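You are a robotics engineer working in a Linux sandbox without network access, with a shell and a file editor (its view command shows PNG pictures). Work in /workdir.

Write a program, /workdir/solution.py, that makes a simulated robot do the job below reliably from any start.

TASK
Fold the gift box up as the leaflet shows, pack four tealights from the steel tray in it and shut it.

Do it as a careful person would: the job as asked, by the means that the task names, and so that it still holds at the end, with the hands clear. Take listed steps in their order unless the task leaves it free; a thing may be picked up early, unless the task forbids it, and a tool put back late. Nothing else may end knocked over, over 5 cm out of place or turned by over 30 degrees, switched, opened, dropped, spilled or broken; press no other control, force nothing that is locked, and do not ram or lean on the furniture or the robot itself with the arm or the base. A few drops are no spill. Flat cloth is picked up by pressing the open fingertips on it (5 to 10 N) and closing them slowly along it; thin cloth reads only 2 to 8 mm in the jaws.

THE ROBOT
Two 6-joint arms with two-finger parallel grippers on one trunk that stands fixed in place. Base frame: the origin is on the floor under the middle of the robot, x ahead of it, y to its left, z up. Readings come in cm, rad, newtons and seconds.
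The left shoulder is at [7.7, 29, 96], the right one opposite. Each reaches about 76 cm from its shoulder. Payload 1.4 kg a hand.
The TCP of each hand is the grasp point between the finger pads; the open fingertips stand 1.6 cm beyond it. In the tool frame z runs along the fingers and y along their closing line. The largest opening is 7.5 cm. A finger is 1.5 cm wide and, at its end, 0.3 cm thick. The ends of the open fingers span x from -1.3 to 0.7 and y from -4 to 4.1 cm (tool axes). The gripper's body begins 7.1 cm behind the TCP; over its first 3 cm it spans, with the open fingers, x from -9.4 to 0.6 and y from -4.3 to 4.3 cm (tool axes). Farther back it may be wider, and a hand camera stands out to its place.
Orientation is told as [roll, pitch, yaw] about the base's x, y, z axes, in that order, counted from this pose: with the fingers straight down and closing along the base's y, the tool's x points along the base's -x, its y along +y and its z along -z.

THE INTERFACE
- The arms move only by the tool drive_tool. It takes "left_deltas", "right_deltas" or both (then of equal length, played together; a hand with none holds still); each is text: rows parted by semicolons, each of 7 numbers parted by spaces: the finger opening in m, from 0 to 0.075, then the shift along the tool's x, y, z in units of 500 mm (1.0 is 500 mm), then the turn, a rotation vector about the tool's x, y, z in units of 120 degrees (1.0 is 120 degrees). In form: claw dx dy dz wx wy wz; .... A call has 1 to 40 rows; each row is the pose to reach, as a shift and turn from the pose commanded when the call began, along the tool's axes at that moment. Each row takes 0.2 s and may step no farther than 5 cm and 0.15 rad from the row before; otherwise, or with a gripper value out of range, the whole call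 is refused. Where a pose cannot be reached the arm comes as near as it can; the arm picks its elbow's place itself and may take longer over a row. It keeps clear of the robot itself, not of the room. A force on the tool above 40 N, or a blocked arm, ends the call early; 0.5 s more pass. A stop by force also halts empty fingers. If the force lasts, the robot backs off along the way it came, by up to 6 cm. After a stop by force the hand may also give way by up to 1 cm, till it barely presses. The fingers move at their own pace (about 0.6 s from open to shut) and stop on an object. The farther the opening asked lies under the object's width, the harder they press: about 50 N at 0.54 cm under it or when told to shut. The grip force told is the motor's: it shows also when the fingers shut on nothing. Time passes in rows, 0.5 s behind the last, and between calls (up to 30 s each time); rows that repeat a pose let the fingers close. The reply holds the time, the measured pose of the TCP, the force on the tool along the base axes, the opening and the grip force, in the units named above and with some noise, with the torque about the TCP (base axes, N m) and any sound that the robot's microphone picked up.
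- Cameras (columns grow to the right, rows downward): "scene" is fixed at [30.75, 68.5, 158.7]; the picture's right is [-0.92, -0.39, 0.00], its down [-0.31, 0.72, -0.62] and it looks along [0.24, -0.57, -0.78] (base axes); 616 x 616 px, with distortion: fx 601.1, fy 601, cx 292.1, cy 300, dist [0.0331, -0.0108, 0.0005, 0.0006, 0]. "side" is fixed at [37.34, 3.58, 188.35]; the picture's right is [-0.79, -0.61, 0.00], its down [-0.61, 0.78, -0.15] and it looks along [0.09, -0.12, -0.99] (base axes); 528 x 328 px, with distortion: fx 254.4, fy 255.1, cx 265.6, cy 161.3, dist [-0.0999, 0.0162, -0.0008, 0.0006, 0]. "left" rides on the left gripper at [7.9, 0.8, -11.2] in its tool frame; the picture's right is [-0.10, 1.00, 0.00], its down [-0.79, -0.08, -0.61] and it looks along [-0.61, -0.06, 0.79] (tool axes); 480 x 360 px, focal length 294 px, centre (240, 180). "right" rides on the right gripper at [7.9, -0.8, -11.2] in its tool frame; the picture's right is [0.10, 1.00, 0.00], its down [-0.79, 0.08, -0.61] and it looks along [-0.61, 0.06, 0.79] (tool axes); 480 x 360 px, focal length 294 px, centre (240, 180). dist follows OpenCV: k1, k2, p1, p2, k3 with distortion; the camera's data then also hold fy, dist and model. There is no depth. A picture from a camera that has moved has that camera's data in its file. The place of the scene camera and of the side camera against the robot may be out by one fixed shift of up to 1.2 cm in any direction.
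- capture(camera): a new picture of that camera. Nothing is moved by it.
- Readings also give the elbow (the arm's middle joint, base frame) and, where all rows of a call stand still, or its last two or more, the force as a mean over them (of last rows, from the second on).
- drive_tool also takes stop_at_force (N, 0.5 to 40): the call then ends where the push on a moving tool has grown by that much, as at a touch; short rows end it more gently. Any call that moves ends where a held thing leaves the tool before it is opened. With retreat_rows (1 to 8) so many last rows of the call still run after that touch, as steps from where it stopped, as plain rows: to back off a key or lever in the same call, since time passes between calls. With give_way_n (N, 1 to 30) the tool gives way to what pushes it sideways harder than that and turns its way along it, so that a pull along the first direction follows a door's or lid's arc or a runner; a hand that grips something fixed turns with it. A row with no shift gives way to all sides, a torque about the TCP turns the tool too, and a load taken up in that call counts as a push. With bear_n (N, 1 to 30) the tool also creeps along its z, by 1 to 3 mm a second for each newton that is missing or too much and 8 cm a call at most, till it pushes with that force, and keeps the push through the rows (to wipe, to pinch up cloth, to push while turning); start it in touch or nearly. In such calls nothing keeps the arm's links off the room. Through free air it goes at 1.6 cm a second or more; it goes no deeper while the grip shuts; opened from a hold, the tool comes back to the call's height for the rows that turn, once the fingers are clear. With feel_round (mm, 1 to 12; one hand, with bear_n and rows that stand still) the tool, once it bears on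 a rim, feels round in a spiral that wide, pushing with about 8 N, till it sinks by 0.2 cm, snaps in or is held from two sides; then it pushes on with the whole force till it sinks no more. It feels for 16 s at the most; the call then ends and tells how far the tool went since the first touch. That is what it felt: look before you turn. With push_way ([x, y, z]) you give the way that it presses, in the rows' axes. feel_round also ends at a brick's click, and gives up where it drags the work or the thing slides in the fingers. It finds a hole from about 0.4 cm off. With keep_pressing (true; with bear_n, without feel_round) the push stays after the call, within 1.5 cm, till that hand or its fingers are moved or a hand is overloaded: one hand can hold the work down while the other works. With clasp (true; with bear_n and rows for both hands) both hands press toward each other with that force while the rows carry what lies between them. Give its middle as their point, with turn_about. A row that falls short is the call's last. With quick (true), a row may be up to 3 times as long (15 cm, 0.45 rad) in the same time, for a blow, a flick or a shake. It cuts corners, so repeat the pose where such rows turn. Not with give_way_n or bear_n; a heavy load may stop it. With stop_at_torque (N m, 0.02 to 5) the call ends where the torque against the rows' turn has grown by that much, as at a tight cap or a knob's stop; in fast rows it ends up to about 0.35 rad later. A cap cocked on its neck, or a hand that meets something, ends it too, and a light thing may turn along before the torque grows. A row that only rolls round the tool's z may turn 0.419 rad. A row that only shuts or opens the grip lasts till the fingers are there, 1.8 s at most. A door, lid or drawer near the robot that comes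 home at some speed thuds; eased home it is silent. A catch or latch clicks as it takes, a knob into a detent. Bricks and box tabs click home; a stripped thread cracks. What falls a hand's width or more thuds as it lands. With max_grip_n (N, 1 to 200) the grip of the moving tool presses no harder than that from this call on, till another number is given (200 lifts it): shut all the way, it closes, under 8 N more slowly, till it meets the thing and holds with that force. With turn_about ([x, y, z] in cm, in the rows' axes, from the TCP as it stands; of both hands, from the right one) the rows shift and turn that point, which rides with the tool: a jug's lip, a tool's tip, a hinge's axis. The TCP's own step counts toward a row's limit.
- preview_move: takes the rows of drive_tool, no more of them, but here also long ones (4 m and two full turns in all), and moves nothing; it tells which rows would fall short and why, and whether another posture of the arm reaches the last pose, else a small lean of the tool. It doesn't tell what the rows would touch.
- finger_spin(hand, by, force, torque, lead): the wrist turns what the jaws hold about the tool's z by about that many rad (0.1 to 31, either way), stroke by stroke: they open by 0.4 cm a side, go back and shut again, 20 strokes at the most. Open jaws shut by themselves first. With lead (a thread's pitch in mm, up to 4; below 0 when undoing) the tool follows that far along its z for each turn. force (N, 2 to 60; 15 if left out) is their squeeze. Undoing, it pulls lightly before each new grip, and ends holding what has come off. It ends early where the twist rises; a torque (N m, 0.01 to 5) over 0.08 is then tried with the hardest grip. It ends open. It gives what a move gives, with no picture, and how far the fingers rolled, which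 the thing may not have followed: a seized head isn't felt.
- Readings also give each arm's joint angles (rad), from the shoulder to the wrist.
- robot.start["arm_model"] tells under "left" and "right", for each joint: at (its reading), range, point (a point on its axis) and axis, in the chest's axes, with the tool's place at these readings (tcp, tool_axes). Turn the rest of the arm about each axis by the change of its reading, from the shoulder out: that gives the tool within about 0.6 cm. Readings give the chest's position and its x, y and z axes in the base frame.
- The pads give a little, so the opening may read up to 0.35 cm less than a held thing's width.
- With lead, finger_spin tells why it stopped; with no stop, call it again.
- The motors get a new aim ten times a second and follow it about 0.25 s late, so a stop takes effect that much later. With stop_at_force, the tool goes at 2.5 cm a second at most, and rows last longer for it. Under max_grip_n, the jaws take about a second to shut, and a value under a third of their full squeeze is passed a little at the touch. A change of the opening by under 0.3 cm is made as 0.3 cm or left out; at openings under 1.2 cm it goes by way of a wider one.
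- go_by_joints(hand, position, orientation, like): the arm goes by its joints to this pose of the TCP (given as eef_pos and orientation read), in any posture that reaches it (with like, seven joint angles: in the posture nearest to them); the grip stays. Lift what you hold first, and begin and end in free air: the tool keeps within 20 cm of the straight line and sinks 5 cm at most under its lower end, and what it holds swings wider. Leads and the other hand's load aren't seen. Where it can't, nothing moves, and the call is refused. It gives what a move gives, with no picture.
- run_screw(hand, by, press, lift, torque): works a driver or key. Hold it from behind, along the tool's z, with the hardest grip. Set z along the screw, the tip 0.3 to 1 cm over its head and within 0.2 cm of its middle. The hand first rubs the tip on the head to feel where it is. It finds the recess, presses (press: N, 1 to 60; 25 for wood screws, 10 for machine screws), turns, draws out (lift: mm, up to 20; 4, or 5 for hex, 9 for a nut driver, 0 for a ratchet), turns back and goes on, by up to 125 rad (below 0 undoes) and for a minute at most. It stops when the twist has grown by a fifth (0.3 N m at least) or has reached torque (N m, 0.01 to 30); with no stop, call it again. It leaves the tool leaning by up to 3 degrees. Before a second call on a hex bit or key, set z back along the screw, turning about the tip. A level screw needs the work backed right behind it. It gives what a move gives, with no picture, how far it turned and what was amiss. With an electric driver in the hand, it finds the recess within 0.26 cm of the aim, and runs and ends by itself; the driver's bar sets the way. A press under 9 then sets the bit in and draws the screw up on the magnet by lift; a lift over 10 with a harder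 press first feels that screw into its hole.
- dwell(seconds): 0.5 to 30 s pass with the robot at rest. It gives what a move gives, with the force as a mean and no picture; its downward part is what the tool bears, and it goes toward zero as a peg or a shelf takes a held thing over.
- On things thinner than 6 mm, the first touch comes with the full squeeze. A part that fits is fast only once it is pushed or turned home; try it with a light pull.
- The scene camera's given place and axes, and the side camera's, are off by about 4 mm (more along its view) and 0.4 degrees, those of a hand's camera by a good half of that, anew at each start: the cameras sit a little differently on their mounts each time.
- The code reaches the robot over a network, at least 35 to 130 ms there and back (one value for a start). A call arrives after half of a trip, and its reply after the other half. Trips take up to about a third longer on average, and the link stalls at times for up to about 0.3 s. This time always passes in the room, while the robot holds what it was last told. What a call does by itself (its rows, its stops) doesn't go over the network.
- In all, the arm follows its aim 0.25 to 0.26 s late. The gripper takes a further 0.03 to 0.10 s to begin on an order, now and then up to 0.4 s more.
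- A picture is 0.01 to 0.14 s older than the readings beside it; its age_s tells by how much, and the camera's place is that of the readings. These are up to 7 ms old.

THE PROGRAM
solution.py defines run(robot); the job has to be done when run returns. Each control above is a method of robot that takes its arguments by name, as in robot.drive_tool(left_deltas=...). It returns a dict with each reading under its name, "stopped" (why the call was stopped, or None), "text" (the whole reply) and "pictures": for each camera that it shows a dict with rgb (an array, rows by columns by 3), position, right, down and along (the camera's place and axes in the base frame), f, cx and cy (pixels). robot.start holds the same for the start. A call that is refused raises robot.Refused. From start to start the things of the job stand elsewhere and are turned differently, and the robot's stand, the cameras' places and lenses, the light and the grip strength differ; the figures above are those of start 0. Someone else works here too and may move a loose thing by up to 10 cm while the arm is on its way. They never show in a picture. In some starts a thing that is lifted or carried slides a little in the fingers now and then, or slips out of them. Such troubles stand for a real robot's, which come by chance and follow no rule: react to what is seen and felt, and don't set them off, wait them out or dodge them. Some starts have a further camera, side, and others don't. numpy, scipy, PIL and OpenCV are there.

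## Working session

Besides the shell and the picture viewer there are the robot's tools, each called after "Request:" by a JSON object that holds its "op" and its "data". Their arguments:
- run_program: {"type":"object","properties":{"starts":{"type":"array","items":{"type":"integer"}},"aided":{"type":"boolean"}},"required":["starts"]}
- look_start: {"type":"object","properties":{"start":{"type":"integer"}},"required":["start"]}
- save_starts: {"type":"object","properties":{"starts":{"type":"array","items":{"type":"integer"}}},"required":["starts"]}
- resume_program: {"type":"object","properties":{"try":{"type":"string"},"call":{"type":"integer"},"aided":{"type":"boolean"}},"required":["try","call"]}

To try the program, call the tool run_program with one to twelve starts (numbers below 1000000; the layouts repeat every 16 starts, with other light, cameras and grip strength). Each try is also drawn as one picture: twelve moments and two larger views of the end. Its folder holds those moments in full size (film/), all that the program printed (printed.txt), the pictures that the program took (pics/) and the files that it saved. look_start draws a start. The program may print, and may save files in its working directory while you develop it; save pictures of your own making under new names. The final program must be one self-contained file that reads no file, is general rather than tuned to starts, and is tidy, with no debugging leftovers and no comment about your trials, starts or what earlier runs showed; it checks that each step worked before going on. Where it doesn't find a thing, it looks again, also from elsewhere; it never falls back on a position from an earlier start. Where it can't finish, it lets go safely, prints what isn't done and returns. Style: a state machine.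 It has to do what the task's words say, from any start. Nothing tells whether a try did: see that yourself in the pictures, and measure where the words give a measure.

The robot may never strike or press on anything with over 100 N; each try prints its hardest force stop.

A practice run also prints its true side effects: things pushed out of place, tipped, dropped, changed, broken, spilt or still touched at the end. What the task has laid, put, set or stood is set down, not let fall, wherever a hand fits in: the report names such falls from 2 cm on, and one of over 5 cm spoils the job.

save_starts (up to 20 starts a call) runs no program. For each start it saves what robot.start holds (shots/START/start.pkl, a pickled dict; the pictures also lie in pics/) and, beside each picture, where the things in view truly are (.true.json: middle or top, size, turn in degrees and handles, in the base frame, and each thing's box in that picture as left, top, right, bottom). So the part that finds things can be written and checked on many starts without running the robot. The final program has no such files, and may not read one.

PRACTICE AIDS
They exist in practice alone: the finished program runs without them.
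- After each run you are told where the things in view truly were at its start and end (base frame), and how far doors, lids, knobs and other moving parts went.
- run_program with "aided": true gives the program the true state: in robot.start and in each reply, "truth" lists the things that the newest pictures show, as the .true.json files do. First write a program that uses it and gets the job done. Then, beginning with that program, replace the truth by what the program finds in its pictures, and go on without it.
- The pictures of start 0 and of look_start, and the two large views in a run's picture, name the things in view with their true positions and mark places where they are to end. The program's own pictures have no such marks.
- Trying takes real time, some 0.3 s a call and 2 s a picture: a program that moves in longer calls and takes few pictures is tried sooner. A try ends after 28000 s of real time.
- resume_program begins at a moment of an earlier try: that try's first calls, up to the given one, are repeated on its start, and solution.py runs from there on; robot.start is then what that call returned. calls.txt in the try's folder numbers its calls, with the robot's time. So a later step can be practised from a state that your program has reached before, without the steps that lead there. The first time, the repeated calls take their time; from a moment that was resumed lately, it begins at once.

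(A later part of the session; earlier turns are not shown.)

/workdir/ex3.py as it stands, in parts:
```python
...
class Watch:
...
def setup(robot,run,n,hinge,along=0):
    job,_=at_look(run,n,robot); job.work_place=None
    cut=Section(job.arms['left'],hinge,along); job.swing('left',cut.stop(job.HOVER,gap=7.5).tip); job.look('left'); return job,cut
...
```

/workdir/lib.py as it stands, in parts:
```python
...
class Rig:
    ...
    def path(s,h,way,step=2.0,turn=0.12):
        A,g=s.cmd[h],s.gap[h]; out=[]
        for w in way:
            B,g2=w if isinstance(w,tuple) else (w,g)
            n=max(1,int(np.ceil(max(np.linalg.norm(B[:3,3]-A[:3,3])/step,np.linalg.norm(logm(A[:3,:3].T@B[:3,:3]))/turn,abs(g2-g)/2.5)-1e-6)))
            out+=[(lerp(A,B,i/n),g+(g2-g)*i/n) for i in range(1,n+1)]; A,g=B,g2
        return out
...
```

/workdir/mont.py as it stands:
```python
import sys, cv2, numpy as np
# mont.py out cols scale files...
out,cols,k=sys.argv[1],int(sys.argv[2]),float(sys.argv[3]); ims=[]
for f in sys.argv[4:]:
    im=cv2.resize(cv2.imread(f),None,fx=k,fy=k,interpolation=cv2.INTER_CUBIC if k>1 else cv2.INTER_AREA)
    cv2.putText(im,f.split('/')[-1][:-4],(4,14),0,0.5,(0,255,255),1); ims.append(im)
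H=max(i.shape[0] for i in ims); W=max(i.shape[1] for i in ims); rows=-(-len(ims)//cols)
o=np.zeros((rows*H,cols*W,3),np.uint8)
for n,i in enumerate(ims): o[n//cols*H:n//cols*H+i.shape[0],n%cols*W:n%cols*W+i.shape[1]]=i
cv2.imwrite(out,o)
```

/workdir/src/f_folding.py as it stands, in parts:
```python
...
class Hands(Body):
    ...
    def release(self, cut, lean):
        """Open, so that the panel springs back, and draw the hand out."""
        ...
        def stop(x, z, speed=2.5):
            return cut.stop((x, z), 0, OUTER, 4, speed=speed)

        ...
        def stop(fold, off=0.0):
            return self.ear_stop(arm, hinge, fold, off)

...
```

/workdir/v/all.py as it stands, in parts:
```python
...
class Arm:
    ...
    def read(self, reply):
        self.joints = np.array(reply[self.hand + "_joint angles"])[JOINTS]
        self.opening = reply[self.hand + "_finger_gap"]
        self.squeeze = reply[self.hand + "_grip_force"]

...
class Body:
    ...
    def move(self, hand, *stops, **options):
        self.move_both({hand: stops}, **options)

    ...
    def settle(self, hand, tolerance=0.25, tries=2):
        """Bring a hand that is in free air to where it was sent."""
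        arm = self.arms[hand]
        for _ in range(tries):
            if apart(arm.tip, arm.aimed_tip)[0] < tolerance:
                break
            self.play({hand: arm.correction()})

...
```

```bash
cd /workdir && for s in 2 5 8 11; do echo "--- $s"; cut -c1-200 runs/079_start$s/log.txt | grep -v tray; done
```

```text
--- 2
== find_things (call 0, t 0, real 0)
[4] survey/<genexpr> sc 432/329 x1 box 1.2 0.2 1 z0.5 |
[5] survey/<genexpr> si 186/165 x1 box 0.7 0.4 0 z0.4 |
[6] survey/<genexpr> le 152/112 x1 box 0.8 0.2 0 z0.4 |
[7] survey/<genexpr> ri 76/64 x1 box 0.6 0.1 0 z0.4 |
== raise_first_side (call 27, t 26, real 40)
[31] fold_up le 152/135 x1 box 1.0 0.0 0 z-0.0 |
[34] fold_up le 275/224 x1 box 1.4 0.2 0 z-0.3 |
   [37] fold_up/nick !! ['stopped in row 20 (left hand): the held thing left the tool']
[42] fold_up le 216/209 x1 box 0.8 -0.2 0 z-0.1 | s+=5~3(17)*
   [47] fold_up/nick !! ['stopped in row 20 (left hand): the force on the tool passed its limit at 40 N (the readings are from after the stop)']
TROUBLE Stopped stopped in row 20 (left hand): the force on the tool passed its limit at 40 N (the readings are from after the stop); the commanded pose is now the measured one in raise_first_side/rai
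== raise_first_side (call 49, t 64, real 110)
[52] fold_up le 141/137 x1 box 1.1 -0.0 1 z-0.1 | s+=28~3(32)
[55] fold_up le 208/227 x1 box 1.0 -0.0 0 z-0.2 |
[67] fold_up le 170/180 x14 box 1.0 0.0 0 z-0.3 | s+=82~1(80)
== raise_far_side (call 67, t 92, real 175)
== raise_near_side (call 67, t 92, real 175)
[71] carry le 112/127 x1 box 1.0 0.0 0 z-0.3 |
[78] carry le 132/131 x1 box 0.6 -0.4 -0 z-0.4 |
[82] fold_up ri 207/161 x1 box 0.6 -0.1 -1 z-0.5 |
[85] fold_up ri 281/265 x1 box 0.4 -0.2 -1 z-0.5 |
[94] fold_up ri 256/245 x2 box 0.2 0.2 -2 z-0.6 | s-=6~3(12)*
   [98] fold_up/nick !! ['stopped in row 17 (right hand): the held thing left the tool']
[103] fold_up ri 278/249 x1 box 0.0 -0.0 -1 z-0.6 | s-=19~2(24)
[115] fold_up ri 280/249 x1 box -0.3 -0.2 -1 z-0.6 | s-=69~1(67)
[125] fold_up ri 271/227 x1 box 0.2 -0.2 -1 z-0.6 | s-=84~1(86) fe-=0~4(-10)* be-=2~3(-10)*
END fold_front_ears call 125 t 198 real 370 bk=0 fr=0 in=0 be-=-10 fe-=-10 w-=0 s-=86 lid=-0 fl=0 be+=-1 fe+=-1 w+=0 s+=80 rim=0 | 36.6 -4.9 -2
--- 5
== find_things (call 0, t 0, real 0)
[4] survey/<genexpr> sc 465/331 x1 box 0.5 -0.8 1 z0.2 |
[5] survey/<genexpr> si 221/191 x1 box 0.6 -1.2 0 z0.0 |
[6] survey/<genexpr> le 291/196 x1 box -0.2 -0.4 0 z-0.4 |
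[7] survey/<genexpr> ri 93/71 x1 box -0.1 -0.3 0 z-0.2 |
== raise_first_side (call 28, t 28, real 45)
[32] fold_up le 293/202 x1 box -1.7 -0.2 0 z0.2 |
[35] fold_up le 474/322 x1 box -3.0 -0.9 0 z-0.8 |
   [39] fold_up/nick !! ['stopped in row 20 (left hand): the held thing left the tool']
[44] fold_up le 295/229 x1 box -3.5 -0.7 0 z-0.5 | s-=8~3(14)
   [49] fold_up/nick !! ['stopped in row 19 (left hand): the force on the tool passed its limit at 40 N (the readings are from after the stop)']
TROUBLE Stopped stopped in row 19 (left hand): the force on the tool passed its limit at 40 N (the readings are from after the stop); the commanded pose is now the measured one in raise_first_side/rai
== raise_first_side (call 51, t 66, real 112)
[54] fold_up le 177/133 x1 box -2.9 -0.8 0 z-0.5 | s-=25~3(29)
[57] fold_up le 274/208 x1 box -3.1 -0.7 0 z-0.4 |
[69] fold_up le 193/183 x14 box -3.2 -0.7 0 z-0.3 | s-=80~1(79)
== raise_far_side (call 69, t 95, real 177)
== raise_near_side (call 69, t 95, real 177)
[73] carry le 197/143 x1 box -3.3 -0.5 0 z-0.4 |
[80] carry le 237/168 x1 box -3.0 -1.1 1 z-0.5 |
[83] fold_up le 239/191 x2 box -5.1 1.4 1 z-0.4 |
TROUBLE Failed the box has left its place in raise_near_side/raise_side/fold_up
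END raise_near_side call 83 t 119 real 220 bk=-0 fr=1 in=0 be-=-1 fe-=-1 w-=0 s-=79 lid=0 fl=0 be+=1 fe+=1 w+=0 s+=0 rim=0 | 39.4 7.8 -180
--- 8
== find_things (call 0, t 0, real 0)
[4] survey/<genexpr> sc 426/324 x1 box -0.4 -1.0 -0 z-0.0 |
[5] survey/<genexpr> si 216/188 x1 box -0.5 -0.7 -0 z0.1 |
[6] survey/<genexpr> le 288/217 x1 box 0.1 0.0 -0 z0.4 |
[7] survey/<genexpr> ri 80/73 x1 box 0.2 -0.1 -0 z0.4 |
== raise_first_side (call 27, t 28, real 45)
[31] fold_up le 176/132 x1 box 0.7 -0.2 -0 z0.2 |
[34] fold_up le 259/213 x1 box 0.8 -0.1 -0 z0.1 |
   [38] fold_up/nick !! ['stopped in row 14 (left hand): the force on the tool passed its limit at 40 N (the readings are from after the stop)']
TROUBLE Stopped stopped in row 14 (left hand): the force on the tool passed its limit at 40 N (the readings are from after the stop); the commanded pose is now the measured one in raise_first_side/rai
== raise_first_side (call 40, t 43, real 66)
[43] fold_up le 181/136 x1 box 0.5 0.0 0 z0.1 |
[46] fold_up le 287/220 x1 box 0.5 -0.1 0 z0.0 |
   [50] fold_up/nick !! ['stopped in row 14 (left hand): the force on the tool passed its limit at 40 N (the readings are from after the stop)']
TROUBLE Stopped stopped in row 14 (left hand): the force on the tool passed its limit at 40 N (the readings are from after the stop); the commanded pose is now the measured one in raise_first_side/rai
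END raise_first_side call 50 t 54 real 81 bk=0 fr=0 in=-0 be-=0 fe-=0 s-=0 lid=-0 fl=0 be+=0 fe+=0 w+=0 s+=0 rim=-0 | 49.8 36.1 -157
--- 11
== find_things (call 0, t 0, real 0)
[4] survey/<genexpr> sc 480/346 x1 box -0.7 0.9 0 z0.1 |
[5] survey/<genexpr> si 183/158 x1 box -0.2 0.8 0 z0.0 |
[6] survey/<genexpr> le 273/190 x1 box -0.1 0.4 0 z0.1 |
[7] survey/<genexpr> ri 102/79 x1 box 0.0 0.2 0 z0.0 |
== raise_first_side (call 27, t 28, real 45)
[31] fold_up le 181/134 x1 box -0.4 0.0 0 z0.4 |
[34] fold_up le 270/220 x1 box -0.8 0.3 0 z0.6 |
[43] fold_up le 240/200 x1 box -0.8 0.3 -0 z0.5 |
[53] fold_up le 243/199 x1 box -0.8 0.2 -0 z0.4 |
[62] fold_up le 226/202 x1 box -0.9 0.2 -1 z0.4 | s+=9~3(14)
[72] fold_up le 257/199 x1 box -0.9 0.3 -1 z0.4 | s+=23~2(25)
[84] fold_up le 220/193 x1 box -0.9 0.4 -0 z0.4 | s+=69~1(70)
== raise_far_side (call 84, t 128, real 230)
[88] carry le 125/114 x1 box -1.0 0.3 -0 z0.4 |
[97] carry le 106/106 x1 box -1.4 0.2 -1 z0.4 | s+=73~2(68)
[100] fold_up le 236/189 x1 box -0.6 0.4 -1 z0.3 | s+=68~1(68)
[103] fold_up le 314/297 x1 box -0.6 0.3 -1 z0.2 |
[112] fold_up le 298/233 x1 box -0.4 0.6 0 z0.3 |
[121] fold_up le 307/227 x1 box -0.4 0.6 0 z0.2 |
   [125] fold_up/nick !! ['stopped in row 14 (left hand): the force on the tool passed its limit at 40 N (the readings are from after the stop)']
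TROUBLE Stopped stopped in row 14 (left hand): the force on the tool passed its limit at 40 N (the readings are from after the stop); the commanded pose is now the measured one in raise_far_side/raise
== raise_far_side (call 127, t 196, real 341)
[130] fold_up le 245/192 x1 box -0.1 0.3 -1 z0.2 | s-=5~3(1)
[133] fold_up le 379/293 x1 box -0.2 0.2 -1 z0.1 |
[142] fold_up le 295/225 x1 box -0.5 0.3 0 z0.2 | s-=17~2(24)*
[153] fold_up le 240/216 x7 box -0.3 0.2 -0 z0.2 | s-=77~1(80)
[162] fold_up le 252/207 x1 box -0.5 0.2 0 z0.1 | s-=83~1(86) fe-=-0~5(-7)*
== raise_near_side (call 162, t 264, real 470)
[166] carry le 199/144 x1 box -0.5 -0.1 0 z0.2 |
[174] carry le 165/155 x1 box -0.6 -0.4 0 z0.2 | be-=-4~1(-7)
[177] fold_up le 185/156 x1 box -0.6 -0.4 -0 z0.2 | fe-=-0~5(-7)*
[180] fold_up le 263/238 x1 box -0.7 -0.3 -0 z0.1 | fe-=-0~5(-7)*
[189] fold_up le 272/209 x1 box -0.2 -0.5 -1 z0.0 | s+=82~1(85) fe+=1~2(-6)* be+=1~2(-6)* fe-=-0~5(-7)*
END fold_front_ears call 189 t 304 real 530 bk=0 fr=0 in=-0 be-=-7 fe-=-7 w-=0 s-=86 lid=0 fl=0 be+=-6 fe+=-6 w+=0 s+=85 rim=-0 | 37.5 6.4 180
```

```bash
cd /workdir && cat tr.sh; ./tr.sh 079_start8 33 50; ./tr.sh 079_start2 33 49;  ./tr.sh 079_start11 33 63
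```

```text
#!/bin/bash
# tr.sh run_dir from to [grep -v pattern]
awk -v a=$2 -v b=$3 '{n=substr($1,2)+0; if(n>=a&&n<=b) print}' /workdir/runs/$1/trace.txt | grep -vE "${4:-settle|go_by}" | sed 's/^\[\([0-9]*\)\] [0-9]* /\1 /; s/ | *$//' | cut -c1-150
33 look l 12.4,-0.2,8.2 err 0.8,-0.2,-0.3 g0.0 N41 F5
35 nick l 10.2,-0.2,1.2 err 0.4,-0.2,0.0 g7.5 N0 F2
38 nick l 10.3,-0.2,0.2 err 0.5,-0.2,0.2 g5.3 N8 F5 |  | 49.8 36.1 -157
39 recover/let_go l 10.4,-0.1,0.2 err 0.1,0.0,-0.0 g7.3 N0 F2 |  | 49.8 36.2 -157
40 let_go/rise l 9.8,-0.0,11.1 err -0.4,0.1,0.1 g7.3 N0 F2
42 approach l 6.2,-0.0,14.1 err 0.0,-0.0,0.1 g7.3 N0 F5
45 look l 12.3,0.0,8.4 err 0.6,0.0,-0.1 g0.0 N45 F5
47 nick l 10.4,-0.2,1.1 err 0.7,-0.2,-0.1 g7.5 N0 F3
50 nick l 10.1,-0.1,0.2 err 0.3,-0.1,0.3 g5.6 N4 F5 |  | 49.8 36.1 -157
33 look l 11.6,0.0,8.4 err -0.0,0.0,-0.1 g0.0 N43 F5
35 nick l 9.7,0.1,1.3 err -0.1,0.1,0.1 g7.5 N0 F2
36 nick l 10.1,-0.1,-0.2 err 0.3,-0.1,-0.1 g5.1 N12 F19 | s+=1 | 32.6 18.7 6
37 nick l 9.3,-0.0,2.0 err 0.1,-0.0,0.1 g4.3 N0 F1 | s+=17 | 32.4 18.7 6
38 nick l 8.9,0.2,1.6 err -0.3,0.2,-0.2 g4.2 N0 F17
39 nick/release l 5.2,0.2,8.3 err 0.1,0.2,-0.2 g7.5 N0 F4 |  | 32.4 18.6 6
41 look l 11.2,0.1,8.1 err -0.5,0.1,-0.4 g0.0 N38 F6
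43 nick l 9.1,0.4,0.9 err -0.7,0.4,-0.3 g7.5 N0 F2 | s+=16 | 32.1 18.6 6
46 nick l 10.1,0.1,-0.1 err 0.4,0.1,-0.1 g5.0 N10 F17 |  | 32.2 18.6 6
47 nick l 9.4,0.1,1.8 err 0.1,0.1,-0.1 g4.3 N2 F1 | s+=66 | 31.8 18.6 5
48 recover/let_go l 10.0,-0.0,2.6 err 0.6,-0.1,0.8 g6.3 N0 F1 | s+=32 | 31.8 18.5 5
49 let_go/rise l 9.9,-0.6,11.4 err 0.5,-0.7,0.4 g6.3 N0 F3 |  | 31.7 18.5 5
33 look l 12.1,0.3,8.5 err 0.4,0.3,-0.0 g0.0 N43 F4
35 nick l 10.2,0.4,1.2 err 0.4,0.4,-0.0 g7.5 N0 F2
37 nick l 10.5,-0.1,-0.1 err 0.7,-0.1,-0.1 g4.9 N5 F17 |  | 43.0 37.2 164
38 nick l 10.5,-0.2,-0.1 err 0.8,-0.2,-0.1 g4.5 N10 F16 |  | 43.2 37.1 164
39 nick l 9.9,-0.1,1.5 err -0.1,-0.1,0.1 g3.7 N0 F20 |  | 43.1 37.2 164
40 nick/release l 5.4,0.0,8.6 err 0.2,0.0,0.1 g7.3 N0 F5 |  | 43.1 37.1 164
42 look l 11.7,0.2,8.6 err 0.0,0.2,0.1 g0.0 N44 F5
44 nick l 10.3,0.5,1.1 err 0.5,0.5,-0.1 g7.5 N0 F3
47 nick l 10.6,0.1,-0.1 err 0.8,0.1,-0.0 g4.8 N3 F18 |  | 43.0 37.2 164
48 nick l 10.6,0.1,-0.1 err 0.9,0.1,-0.0 g4.4 N6 F17 |  | 43.1 37.1 164
49 nick l 10.1,0.1,1.5 err -0.1,0.1,0.1 g3.6 N0 F20 |  | 43.3 37.1 164
50 nick/release l 5.4,0.0,8.6 err 0.2,0.0,0.1 g7.3 N0 F3 |  | 43.2 37.1 164
52 look l 11.7,0.2,8.7 err 0.1,0.2,0.2 g0.0 N40 F4
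54 nick l 10.3,0.5,1.2 err 0.5,0.5,-0.0 g7.5 N0 F1
57 nick l 10.6,0.0,-0.1 err 0.8,0.0,-0.0 g4.8 N7 F19 |  | 43.1 37.1 164
58 nick l 9.9,0.1,1.8 err -0.1,0.1,0.3 g4.3 N14 F19 | s+=42 | 43.2 37.1 164
59 nick/release l 5.6,0.0,8.5 err 0.4,0.0,0.0 g7.3 N0 F4 | s+=14 | 42.9 37.0 165
61 look l 11.6,-0.0,8.6 err -0.1,-0.0,0.1 g0.0 N44 F5
63 nick l 10.1,0.4,1.3 err 0.3,0.4,0.0 g7.5 N0 F2
```

```bash
cd /workdir && cat src/d_belief.py
```

```text
# ---------------------------------------------------------------- belief

WORKSPACE = (45, 10, 74)  # the middle of the search, at the usual height of a table


class Belief:
    """An iterated Kalman filter over the box's place, its creases, the table's height,
    and the errors of the joint readings and of the cameras' mounts."""

    PLACE, TABLE, ANGLES, JITTER = slice(0, 3), 3, slice(4, 18), slice(18, 24)
    OFFSETS = {"left": slice(24, 30), "right": slice(30, 36)}
    MOUNTS = {"left": slice(36, 42), "right": slice(42, 48),
              "scene": slice(48, 54), "side": slice(54, 60)}
    JITTER_SPREAD = [0.1] * 3 + [0.004] * 3

    def __init__(self, chains):
        self.chains = chains
        self.guesses = [{}]  # sets of angles that the last deed may have left, the likeliest first
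        self.x = np.zeros(60)
        self.x[:4] = WORKSPACE[0], WORKSPACE[1], 0, WORKSPACE[2]
        spread = np.zeros(60)
        spread[self.PLACE], spread[self.TABLE] = [2, 2, 0.05], 2.0
        spread[self.ANGLES], spread[self.JITTER] = 0.002, self.JITTER_SPREAD
        for hand in HANDS:
            spread[self.OFFSETS[hand]] = np.radians([1.0, 2.0, 2.5, 3.5, 2.0, 2.5])
            spread[self.MOUNTS[hand]] = [0.2, 0.2, 0.3] + [0.005] * 3
        for name in ("scene", "side"):
            spread[self.MOUNTS[name]] = [0.8, 0.8, 1.0] + [0.007] * 3
        self.cov = np.diag(spread ** 2)

    # -- what is believed

    @property
    def table(self):
        return self.x[self.TABLE]

    @property
    def box(self):
        return pose(rotation([0, 0, self.x[2]]), [self.x[0], self.x[1], self.table])

    @property
    def angles(self):
        return dict(zip(HINGES, np.degrees(self.x[self.ANGLES])))

    def poses(self):
        return panel_poses(self.box, self.angles)

    def doubt(self, hinge):
        i = self.ANGLES.start + HINGES.index(hinge)
        return np.degrees(np.sqrt(self.cov[i, i]))

    def offsets(self, hand):
        return self.x[self.OFFSETS[hand]]

    def camera(self, view):
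        """The camera's pose, and how each unknown would move it."""
        twists = np.zeros((len(self.x), 6))
        mount, jitter = self.x[self.MOUNTS[view.name]], self.x[self.JITTER]
        camera = view.told @ pose(rotation(mount[3:]), mount[:3])
        if view.name in HANDS:
            chain, q = self.chains[view.name], view.joints[view.name]
            tip, points, axes = chain.forward(q + self.offsets(view.name))
            camera = tip @ pose(rotation(jitter[3:]), jitter[:3]) @ inverse(chain.tip(q)) @ camera
            twists[self.OFFSETS[view.name]] = np.c_[np.cross(points, axes), axes]
            twists[self.JITTER] = twists_at(tip[:3, :3], tip[:3, 3])
        twists[self.MOUNTS[view.name]] = twists_at(camera[:3, :3], camera[:3, 3])
        return camera, twists

    # -- what is expected after a deed

    def reset(self, index, value, spread):
        self.x[index] = value
        self.cov[index, :] = self.cov[:, index] = 0
        index = np.arange(len(self.x))[index]
        self.cov[index, index] = np.square(spread)

    def expect_angle(self, hinge, degrees, spread):
        self.reset(self.ANGLES.start + HINGES.index(hinge), np.radians(degrees), np.radians(spread))

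    def expect_fold(self, hinge, *likely):
        self.guesses = [{hinge: degrees} for degrees in (*likely, 0, 25, 50, 75, 100)]
        self.expect_shift(0.6, 2)

    def loosen(self, degrees, *hinges):
        for hinge in hinges:
            i = self.ANGLES.start + HINGES.index(hinge)
            self.cov[i, i] += np.radians(degrees) ** 2

    def expect_shift(self, spread, degrees):
        self.cov[:3, :3] += np.diag([spread, spread, np.radians(degrees)]) ** 2

    def expect_box(self, box, spread, degrees):
        self.x[self.PLACE] = box[0, 3], box[1, 3], np.arctan2(box[1, 0], box[0, 0])
        self.expect_shift(spread, degrees)

    # -- what is measured

    def measure(self, jacobian, residual, noise):
        jacobian = np.atleast_2d(jacobian)
        total = jacobian @ self.cov @ jacobian.T + noise ** 2 * np.eye(len(jacobian))
        gain = np.linalg.solve(total, jacobian @ self.cov).T
        self.x += gain @ np.atleast_1d(residual)
        self.cov -= gain @ jacobian @ self.cov
        self.cov = (self.cov + self.cov.T) / 2

    def see_fingertips(self, view):
        """The hand's own fingertips show how its camera sits."""
        half = view.gaps[view.name] / 2
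        for y in ([0.0] if half < 0.05 else [-half - 0.17, half + 0.17] if half > 2 else []):
            tip = self.chains[view.name].tip(view.joints[view.name])
            corner = apply(tip, [0.62, y, -0.1])
            mount = self.x[self.MOUNTS[view.name]]

            def pixel(m):
                return view.project(view.told @ pose(rotation(m[3:]), m[:3]), corner)

            found = view.find_fingertip(pixel(mount))
            if found is not None:
                jacobian = np.zeros((2, len(self.x)))
                jacobian[:, self.MOUNTS[view.name]] = np.transpose(
                    [(pixel(mount + 1e-3 * e) - pixel(mount)) / 1e-3 for e in np.eye(6)])
                self.measure(jacobian, found - pixel(mount), 1.5)

    def hidden(self, view, camera, points):
        """Which points lie behind an arm that does not carry the camera."""
        hidden = np.zeros(points.shape[:-1], bool)
        sight = points - camera[:3, 3]
        for hand in HANDS:
            if hand == view.name:
                continue
            centres, radii = arm_spheres(self.chains[hand], view.joints[hand] + self.offsets(hand))
            centres = centres - camera[:3, 3]
            for centre, radius in zip(centres, radii):
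                share = np.clip((sight @ centre) / (sight ** 2).sum(-1), 0, 1)
                hidden |= ((sight * share[..., None] - centre) ** 2).sum(-1) < radius ** 2
        return hidden

    def edge_rows(self, view):
        """The edges that should show, with how each unknown would move them in the picture."""
        camera, camera_twists = self.camera(view)
        poses = self.poses()
        edges = view.card_edges(camera, poses)
        clear = ~self.hidden(view, camera, edges[0])
        points, pixels, normals, index, kinds, scales = (a[clear] for a in edges)
        slope = np.stack([((view.project(camera, points + 0.01 * e) - pixels) * normals).sum(1)
                          for e in np.eye(3)], 1) / 0.01
        lever = np.c_[slope, np.cross(points, slope)]
        jacobian = -lever @ camera_twists.T
        jacobian[:, :4] = lever @ twists_at(np.eye(3), self.box[:3, 3])[[0, 1, 5, 2]].T
        axes = np.array([poses[h][:3, :3] @ PANELS[h].axis for h in HINGES])
        pivots = np.array([apply(poses[h], PANELS[h].pivot) for h in HINGES])
        jacobian[:, self.ANGLES] = lever @ np.c_[np.cross(pivots, axes), axes].T * MOVES_WITH[index]
        noise = np.hypot(1.0, 0.15 * scales) * np.choose(kinds, (1, 1.5, 1, 1.5))
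        return (pixels, normals, kinds, scales), index, jacobian, noise

    def edge_misses(self, view, widest):
        """How far off those edges are found, searching as widely as their doubt calls for."""
        edges, index, jacobian, noise = self.edge_rows(view)
        if len(index) < 6:
            return None
        spread = 3 * np.sqrt(((jacobian @ self.cov) * jacobian).sum(1))
        reach = int(np.clip(np.percentile(spread, 90), 4, widest))
        offsets, found = view.find_edges(*edges, reach)
        found &= np.abs(offsets) < spread + 3
        return offsets, found, np.minimum(spread + 3, reach), noise, jacobian, index, edges[2]

    def fit(self, views):
        """Fit the card's edges in some pictures. Returns, per panel, the edge points that agree
        with the fit and those that a right fit would find."""
        self.reset(self.JITTER, 0, self.JITTER_SPREAD)
        prior, information = self.x.copy(), np.linalg.inv(self.cov)
        for widest in (45, 32, 22, 15, 10, 7, 5, 4):
            parts = [part for part in (self.edge_misses(view, widest) for view in views) if part]
            if not parts:
                self.x = prior
                return np.zeros((2, len(NAMES)))
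            offsets, found, width, noise, jacobian, index, kinds = map(np.concatenate, zip(*parts))
            step = np.zeros(len(prior))
            for share in (1, 0.6, 0.4, 0.3):
                miss = offsets - jacobian @ step
                weight = (found / (1 + (miss / (share * width)) ** 2) ** 2
                          / np.maximum(noise, width / 3) ** 2)
                cov = np.linalg.inv(information + jacobian.T @ (jacobian * weight[:, None]))
                step = cov @ (jacobian.T @ (weight * offsets) - information @ (self.x - prior))
            self.x += step
        self.cov = (cov + cov.T) / 2
        agree = found & (np.abs(offsets - jacobian @ step) < 0.6 * noise + 0.6)
        return (np.bincount(index, agree, len(NAMES)),
                np.bincount(index, np.choose(kinds, (0.85, 0.35, 0.85, 0.5)), len(NAMES)))

    def cover(self, view):
        """How much card less how much bare table the picture shows where the box should be."""
        camera = self.camera(view)[0]
        rows, columns = np.mgrid[3:view.rgb.shape[0]:6, 3:view.rgb.shape[1]:6]
        rays = view.rays(camera, np.c_[columns.ravel(), rows.ravel()])
        index, depth = first_hits(self.poses(), camera[:3, 3], rays)
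        met = index >= 0
        clear = ~self.hidden(view, camera, camera[:3, 3] + rays[met] * depth[met, None])
        return view.card_or_table(view.tones[rows, columns].reshape(-1, 3)[met][clear]).sum()

    def search(self, views, reach, turn):
        """Where the box's silhouette fits the pictures best, within that reach and turn."""
        box, poses, pairs = self.box, self.poses(), []
        grid = level_grid(box[:2, 3], 40 + reach, self.table)
        for view in views:
            camera = self.camera(view)[0]
            tones, shown = view.chart(camera, grid)
            shown[shown] = ~self.hidden(view, camera, grid[shown])
            chart = view.card_or_table(tones) * shown
            rays = [apply(poses[name], panel.corners) - camera[:3, 3] for name, panel in PANELS.items()]
            inside = stencil([camera[:2, 3] - box[:2, 3] + ray[:, :2] * (self.table - camera[2, 3])
                              / np.minimum(ray[:, 2:], -1) for ray in rays], 40)
            around = cv2.dilate(inside, np.ones((13, 13), np.uint8)) - inside
            pairs.append((chart, inside - 2 * around))
        offset, turned, _ = best_match(pairs, np.arange(-turn, turn + 1, 4))
        return pose(rz(turned) @ box[:3, :3], box[:3, 3] + [*offset, 0])

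    def see(self, *views):
        """Take in pictures, fitting them from one guess after the other until one convinces.
        Returns whether the box was recognised; if not, they change nothing."""
        for view in views:
            if view.name in HANDS:
                self.see_fingertips(view)
        prior, fits = (self.x, self.cov), []
        for moved, guess in product((False, True), self.guesses):
            self.x, self.cov = prior[0].copy(), prior[1].copy()
            for hinge, degrees in guess.items():
                self.expect_angle(hinge, degrees, 8)
            if moved:
                self.expect_box(self.search(views, 14, 28), 1.0, 3)
            agree, due = self.fit(views)
            doubtful = MOVES_WITH[:, [HINGES.index(hinge) for hinge in guess]].any(1)
            share = agree.sum() / max(due.sum(), 25)
            score = agree.sum() - 0.6 * due.sum() + 0.2 * sum(map(self.cover, views)) - 8 * moved
            fits.append((score, share, self.x, self.cov))
            if share > 0.85 and agree[doubtful].sum() >= 0.8 * due[doubtful].sum():
                break
        _, share, self.x, self.cov = max(fits, key=lambda fit: fit[0])
        if share < 0.6:
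            self.x, self.cov = prior
        elif all(self.doubt(hinge) < 6 for hinge in list(self.guesses[0])[:1]):
            self.guesses = [{}]
        return share >= 0.6


# Spheres that cover the hand: x, y, z from the fingertips, and a radius.
HAND_SPHERES = np.array([
    (-0.5, 0, -1, 1.3), (-1.5, 0, -3.5, 2.5), (-2, 0, -7, 3.5), (-6.5, 0, -7, 3.5),
    (-2, 3, -9, 3), (-2, -3, -9, 3), (-7, 3, -9, 3), (-7, -3, -9, 3),
    (-4.4, 0, -13, 3.5), (-4.4, 0, -17, 3.8), (2, 0, -12.8, 1.2), (5, 0, -12.8, 1.2),
    (7.9, 0, -12.8, 2.2)])


def arm_spheres(chain, q):
    tip, points, _ = chain.forward(q)
    links = [a + (b - a) * share for a, b in zip(points[1:4], points[2:5])
             for share in np.linspace(0, 1, 6)]
    return (np.vstack([apply(tip, HAND_SPHERES[:, :3]), links]),
            np.r_[HAND_SPHERES[:, 3], np.full(len(links), 4.5)])
```

```bash
cd /workdir && cat ex3.py | head -60; grep -n "" runs/079_start8/calls.txt | sed -n 36,39p | cut -c1-300
```

```text
from dev import *
import dev
def lean_of(cut):
    m=inverse(cut.frame)@cut.arm.tip; y=m[:3,1]*cut.sense; return np.degrees(np.arcsin(y[2]))
class Watch:
    def __init__(s,job,cut,hinges=None):
        s.job,s.cut,s.spy=job,cut,job.robot; s.h=hinges or [cut.hinge]; s.b0=s.crease(); s.x0=None
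    def crease(s):
        b=s.spy.truth['gift box']; B=pose(rz(b['yaw']),(*b['centre'][:2],74)); p=PANELS[s.cut.hinge]
        return (inverse(s.cut.frame)@B@np.r_[p.pivot*[1,1,0]+np.abs(p.axis)*s.cut.along,1])[0]
    def __call__(s,tag=''):
        a=s.cut.arm; w=s.cut.where(INNER); now=s.spy.now(); f=s.cut.frame[:3,:3].T@np.array(s.spy.last[a.hand+'_force'])
        print('%s th%.0f lean%.1f in(%.2f,%.2f) out(%.2f,%.2f) box%+.1f g%.2f N%.1f F(%.0f,%.0f)'%(tag,sum(now[h] for h in s.h),lean_of(s.cut),*w,*s.cut.where(OUTER),s.crease()-s.b0,a.opening,a.squeeze,f[0],f[2]))
def pinch(job,cut,length,angle,F,P,tmax=36,step=1,lean=-1,out=0):
    arm,push=cut.arm,(0,-P); W=Watch(job,cut); H=arm.hand
    foot=job.press_down(cut,7,length,angle,lean); W('down')
    inside,reach=foot[0],length*cos(angle)
    job.move(H,cut.stop(foot,lean,INNER,7.5,push,1),*[cut.stop(foot,lean,INNER,inside+reach,push,1,inside+reach-2)]*5,max_grip_n=F); W('catch')
    job.move(H,*[cut.stop(foot,lean,INNER,inside+reach,push,1,inside+reach-2)]*4); W('catch')
    foot,inside=cut.where(INNER),arm.opening-reach
    way,overlap=[],length*sin(angle)-0.2+(inside+reach)*sin(lean)
    for fold in np.arange(angle,120,5):
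        edge=np.array([inside+length*cos(fold),length*sin(fold)-0.2]); chord=np.linalg.norm(edge)
        tilt=azimuth(edge)-np.degrees(np.arcsin(overlap/chord))
        if tilt>tmax: break
        way.append((tilt,np.sqrt(chord**2-overlap**2)-0.2-0.008*tilt,fold))
    for i in range(0,len(way),step):
        job.move(H,*[cut.stop(foot,-t,INNER,g,(-out*sin(t),-P),0.6,max(1.4,g-2)) for t,g,f in way[i:i+step]],max_grip_n=F)
        t,g,f=way[i:i+step][-1]; W('want th%.0f t%.0f g%.1f:'%(f,t,g))
    job.release(cut,-t); W('rest')
def setup(robot,run,n,hinge,along=0):
    job,_=at_look(run,n,robot); job.work_place=None
    cut=Section(job.arms['left'],hinge,along); job.swing('left',cut.stop(job.HOVER,gap=7.5).tip); job.look('left'); return job,cut
def scoop(job,cut,length,angle,P,lean=0,folds=(20,24,28,33,40,50,62,75,90),step=1,z0=0.15):
    arm=cut.arm; W=Watch(job,cut); H=arm.hand
    E=lambda f:on_panels([f],[length])
    v=(E(angle)[1]-z0)/cos(lean); down=np.array([sin(lean),-cos(lean)])
    tip=lambda f:E(f)+v*down
    gap=lambda f:min(length*cos(f+lean)+0.3,v*cos(f+lean)/sin(f+lean)+CARD/sin(f+lean))
    t0=tip(angle); g0=gap(angle); print('v %.2f g0 %.2f'%(v,g0))
    job.move(H,cut.stop(t0+(-1,2.5),lean,OUTER,g0+2,speed=2)); job.settle(H)
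    job.move(H,cut.stop(t0+(-1,-0.5),lean,OUTER,g0+2,speed=0.8),cut.stop(t0+(-1,-0.5),lean,OUTER,g0+2,(0,-P),1,share=0)); W('down')
    dz=cut.where(OUTER)[1]-0.2 if lean<2 else cut.where(OUTER)[1]; print('dz %.2f'%dz)
    job.move(H,*[cut.stop(t0+(0,dz),lean,OUTER,g0,(0,-P),0.4,share=0)]*2); W('catch')
    folds=[f for f in folds if angle+2<f<=90-lean]
    for i in range(0,len(folds),step):
        job.move(H,*[cut.stop(tip(f)+(0,dz),lean,OUTER,gap(f),(0,-P),0.3,share=0) for f in folds[i:i+step]])
        f=folds[i:i+step][-1]; W('want th%.0f g%.1f in(%.1f,%.1f):'%(f,gap(f),tip(f)[0]+gap(f),tip(f)[1]+dz))
    return W
def nick(job,cut,length,L1=9,L2=4,P=19,over=1.0,lift=True):
    hand=cut.arm.hand; W=Watch(job,cut); arm=cut.arm
    job.move(hand,cut.stop((-length-1.0,1.2),L1,OUTER,7.5,speed=2)); job.settle(hand)
    job.move(hand,cut.stop((-length-1.0,-0.4),L1,OUTER,7.5,speed=0.8),cut.stop((-length-1.0,-0.4),L1,OUTER,7.5,(0,-6),1)); W('down')
    job.move(hand,cut.stop((-length+over,-0.4),L1,OUTER,7.5,(3,-6),0.4)); W('slid')
    edge=cut.where(OUTER)
    job.move(hand,cut.stop(edge,L2,OUTER,7.5,(1,-P),0.5,share=0.3)); W('rolled')
    for g in np.linspace(7.5,length,5)[1:]:
        job.move(hand,*[cut.stop(edge,L2,OUTER,7.5,(1,-P),0.5,g,share=0)]*3,max_grip_n=30); W('g%.1f'%g)
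    foot=cut.where(INNER)
    if lift:
36:36 35.8 s drive_tool
37:37 36.6 s drive_tool
38:38 40.0 s drive_tool
39:39 41.3 s drive_tool
```

```bash
cd /workdir && cat > solution.py <<'E'
import sys; sys.path.insert(0,'/workdir')
from ex3 import *
def run(robot):
    job,cut=setup(robot,'079_start8',34,'side+'); arm=cut.arm; H='left'; length=WALL; outside=-length-0.6
    for P in (19,14):
      W=Watch(job,cut)
      try:
        level=lambda o: cut.stop((outside,-0.3),3.5,OUTER,7.5,(0,-P),0.3,o,0)
        job.move(H,cut.stop((outside,1),3.5,OUTER,7.5,speed=2)); job.settle(H,0.2)
        job.move(H,cut.stop((outside,-0.3),3.5,OUTER,7.5,speed=0.8),level(7.5),max_grip_n=35); W('down')
        for o in (6.7,6.3,5.9,5.5,5.15,4.8):
            job.move(H,level(o),level(o)); W('o%.1f'%o)
      except Failed as e: print(e); W('stop')
      job.release(cut,0)
E
```

```text
(no output)
```

Request:
{"op": "resume_program", "data": {"try": "runs/079_start8", "call": 33, "aided": true}}

```text
start 8: the program ran to its end; ended at 63 s after 23 calls; force stops 0; side effects: gift tray was pushed out of place; picture: runs/080_start8/film.png
truly, at the start (base frame, cm): gift box middle [49.7, 36.2, 74.1], turned -156.0 degrees; tealight middle [48.1, -16.2, 75.4], turned 110.0 degrees; gift box inside top [49.8, 36.0, 74.3], turned -156.0 degrees; tealight middle [42.8, -22.4, 75.4], turned 90.0 degrees; tealight middle [49.7, -28.2, 75.4], turned 50.0 degrees; tealight middle [55.0, -22.0, 75.4], turned 70.0 degrees; steel tray middle [48.9, -22.2, 74.6], turned -130.0 degrees; gift box right back ear middle [44.5, 21.8, 74.1], turned to 0.0 degrees (shut 90.0, open 0.0); gift box right lid wing middle [49.7, 12.2, 74.1], turned to 0.0 degrees (shut 90.0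, open 0.0); gift box right side middle [40.0, 31.9, 74.1], turned to -0.0 degrees (shut 90.0, open 0.0); gift box back wall middle [54.1, 26.0, 74.1], turned to -0.0 degrees (shut 90.0, open 0.0); gift box lid middle [58.4, 16.3, 74.1], turned to 0.0 degrees (shut 90.0, open 0.0); gift box right front ear middle [35.6, 42.2, 74.1], turned to -0.0 degrees (shut 90.0, open 0.0); gift box lid flap middle [62.4, 7.1, 74.1], turned to 0.0 degrees (shut 90.0, open 0.0)
truly, at the end (base frame, cm): gift box middle [50.1, 36.2, 74.2], turned -157.0 degrees; tealight middle [40.7, -34.9, 75.4], turned 150.0 degrees; gift box inside top [50.2, 36.1, 74.3], turned -157.0 degrees; tealight middle [40.6, -43.1, 75.4], turned 130.0 degrees; tealight middle [49.6, -43.1, 75.4], turned 90.0 degrees; tealight middle [49.7, -34.9, 75.4], turned 109.0 degrees; gift box right side middle [40.4, 32.1, 74.2], turned to 1.1 degrees (shut 90.0, open 0.0); gift box right back ear middle [44.8, 22.0, 74.2], turned to 0.2 degrees (shut 90.0, open 0.0); gift box back wall middle [54.5, 26.1, 74.2], turned to 0.0 degrees (shut 90.0, open 0.0); gift box front wall middle [45.8, 46.4, 74.2], turned to 0.0 degrees (shut 90.0, open 0.0); gift box right front ear middle [36.0, 42.4, 74.2], turned to 0.3 degrees (shut 90.0, open 0.0); gift box wall top middle [44.7, 49.0, 74.2], turned to -0.0 degrees (shut 90.0, open 0.0); gift box left side middle [59.9, 40.4, 74.2], turned to 0.0 degrees (shut 90.0, open 0.0); gift box inner wall middle [43.7, 51.4, 74.2], turned to -0.0 degrees (shut 90.0, open 0.0); gift box left back ear middle [64.2, 30.3, 74.2], turned to 0.1 degrees (shut 90.0, open 0.0); gift box left front ear middle [55.4, 50.7, 74.2], turned to 0.1 degrees (shut 90.0, open 0.0)
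truly, parts that move: gift box right back ear turns from 90 (shut) to 0 (open) degrees: 0 at the start, 0 to 0.2 on the way, 0.2 at the end; gift box right lid wing turns from 90 (shut) to 0 (open) degrees: 0 at the start, 0 to 0 on the way, 0 at the end; gift box right side turns from 90 (shut) to 0 (open) degrees: -0 at the start, -0 to 1.5 on the way, 1.1 at the end; gift box back wall turns from 90 (shut) to 0 (open) degrees: -0 at the start, -0 to 0.1 on the way, 0 at the end; gift box lid turns from 90 (shut) to 0 (open) degrees: 0 at the start, 0 to 0 on the way, 0 at the end; gift box right front ear turns from 90 (shut) to 0 (open) degrees: -0 at the start, -0 to 0.3 on the way, 0.3 at the end; gift box lid flap turns from 90 (shut) to 0 (open) degrees: 0 at the start, 0 to 0 on the way, 0 at the end; gift box front wall turns from 90 (shut) to 0 (open) degrees: -0 at the start, -0 to 0.1 on the way, 0 at the end
```

```bash
cd /workdir && cat runs/080_start8/log.txt; python - <<'E'
import re
print(open('/workdir/runs/079_start8/printed.txt').read()[:500])
E
python mont.py v/m.png 2 1 runs/079_start5/looks/032.jpg runs/079_start5/looks/035.jpg runs/079_start5/looks/080.jpg runs/079_start5/looks/083.jpg
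```

```text
[35] look le 161/119 x1 box 0.6 -0.2 -0 z0.3 |
down th0 lean2.9 in(1.82,0.30) out(-5.65,-0.08) box+0.0 g7.48 N0.1 F(1,17)
o6.7 th0 lean2.2 in(1.09,0.16) out(-5.63,-0.10) box-0.0 g6.72 N1.6 F(-1,19)
o6.3 th0 lean2.3 in(0.96,0.16) out(-5.44,-0.10) box-0.1 g6.40 N3.8 F(-2,19)
o5.9 th0 lean2.5 in(0.85,0.16) out(-5.11,-0.10) box-0.2 g5.96 N3.3 F(-1,21)
o5.5 th0 lean2.5 in(0.70,0.15) out(-4.91,-0.09) box-0.2 g5.62 N10.1 F(-2,20)
o5.2 th0 lean2.4 in(0.43,0.09) out(-4.77,-0.13) box+0.0 g5.20 N3.8 F(-3,22)
o4.8 th0 lean2.3 in(0.25,0.08) out(-4.69,-0.12) box+0.0 g4.94 N10.1 F(-2,21)
down th1 lean2.9 in(1.72,0.24) out(-5.59,-0.12) box+0.0 g7.32 N0.1 F(1,12)
o6.7 th1 lean2.4 in(1.18,0.17) out(-5.51,-0.11) box+0.0 g6.70 N0.0 F(0,14)
o6.3 th1 lean2.3 in(0.96,0.16) out(-5.40,-0.09) box-0.1 g6.36 N2.2 F(-1,14)
o5.9 th1 lean2.5 in(0.86,0.17) out(-5.09,-0.09) box-0.1 g5.96 N1.3 F(0,15)
o5.5 th1 lean2.7 in(0.71,0.17) out(-4.77,-0.09) box-0.2 g5.48 N1.7 F(-2,15)
o5.2 th1 lean2.8 in(0.67,0.17) out(-4.63,-0.09) box-0.3 g5.30 N5.8 F(-2,15)
o4.8 th2 lean2.7 in(0.43,0.14) out(-4.47,-0.09) box-0.1 g4.90 N5.8 F(-3,15)
```

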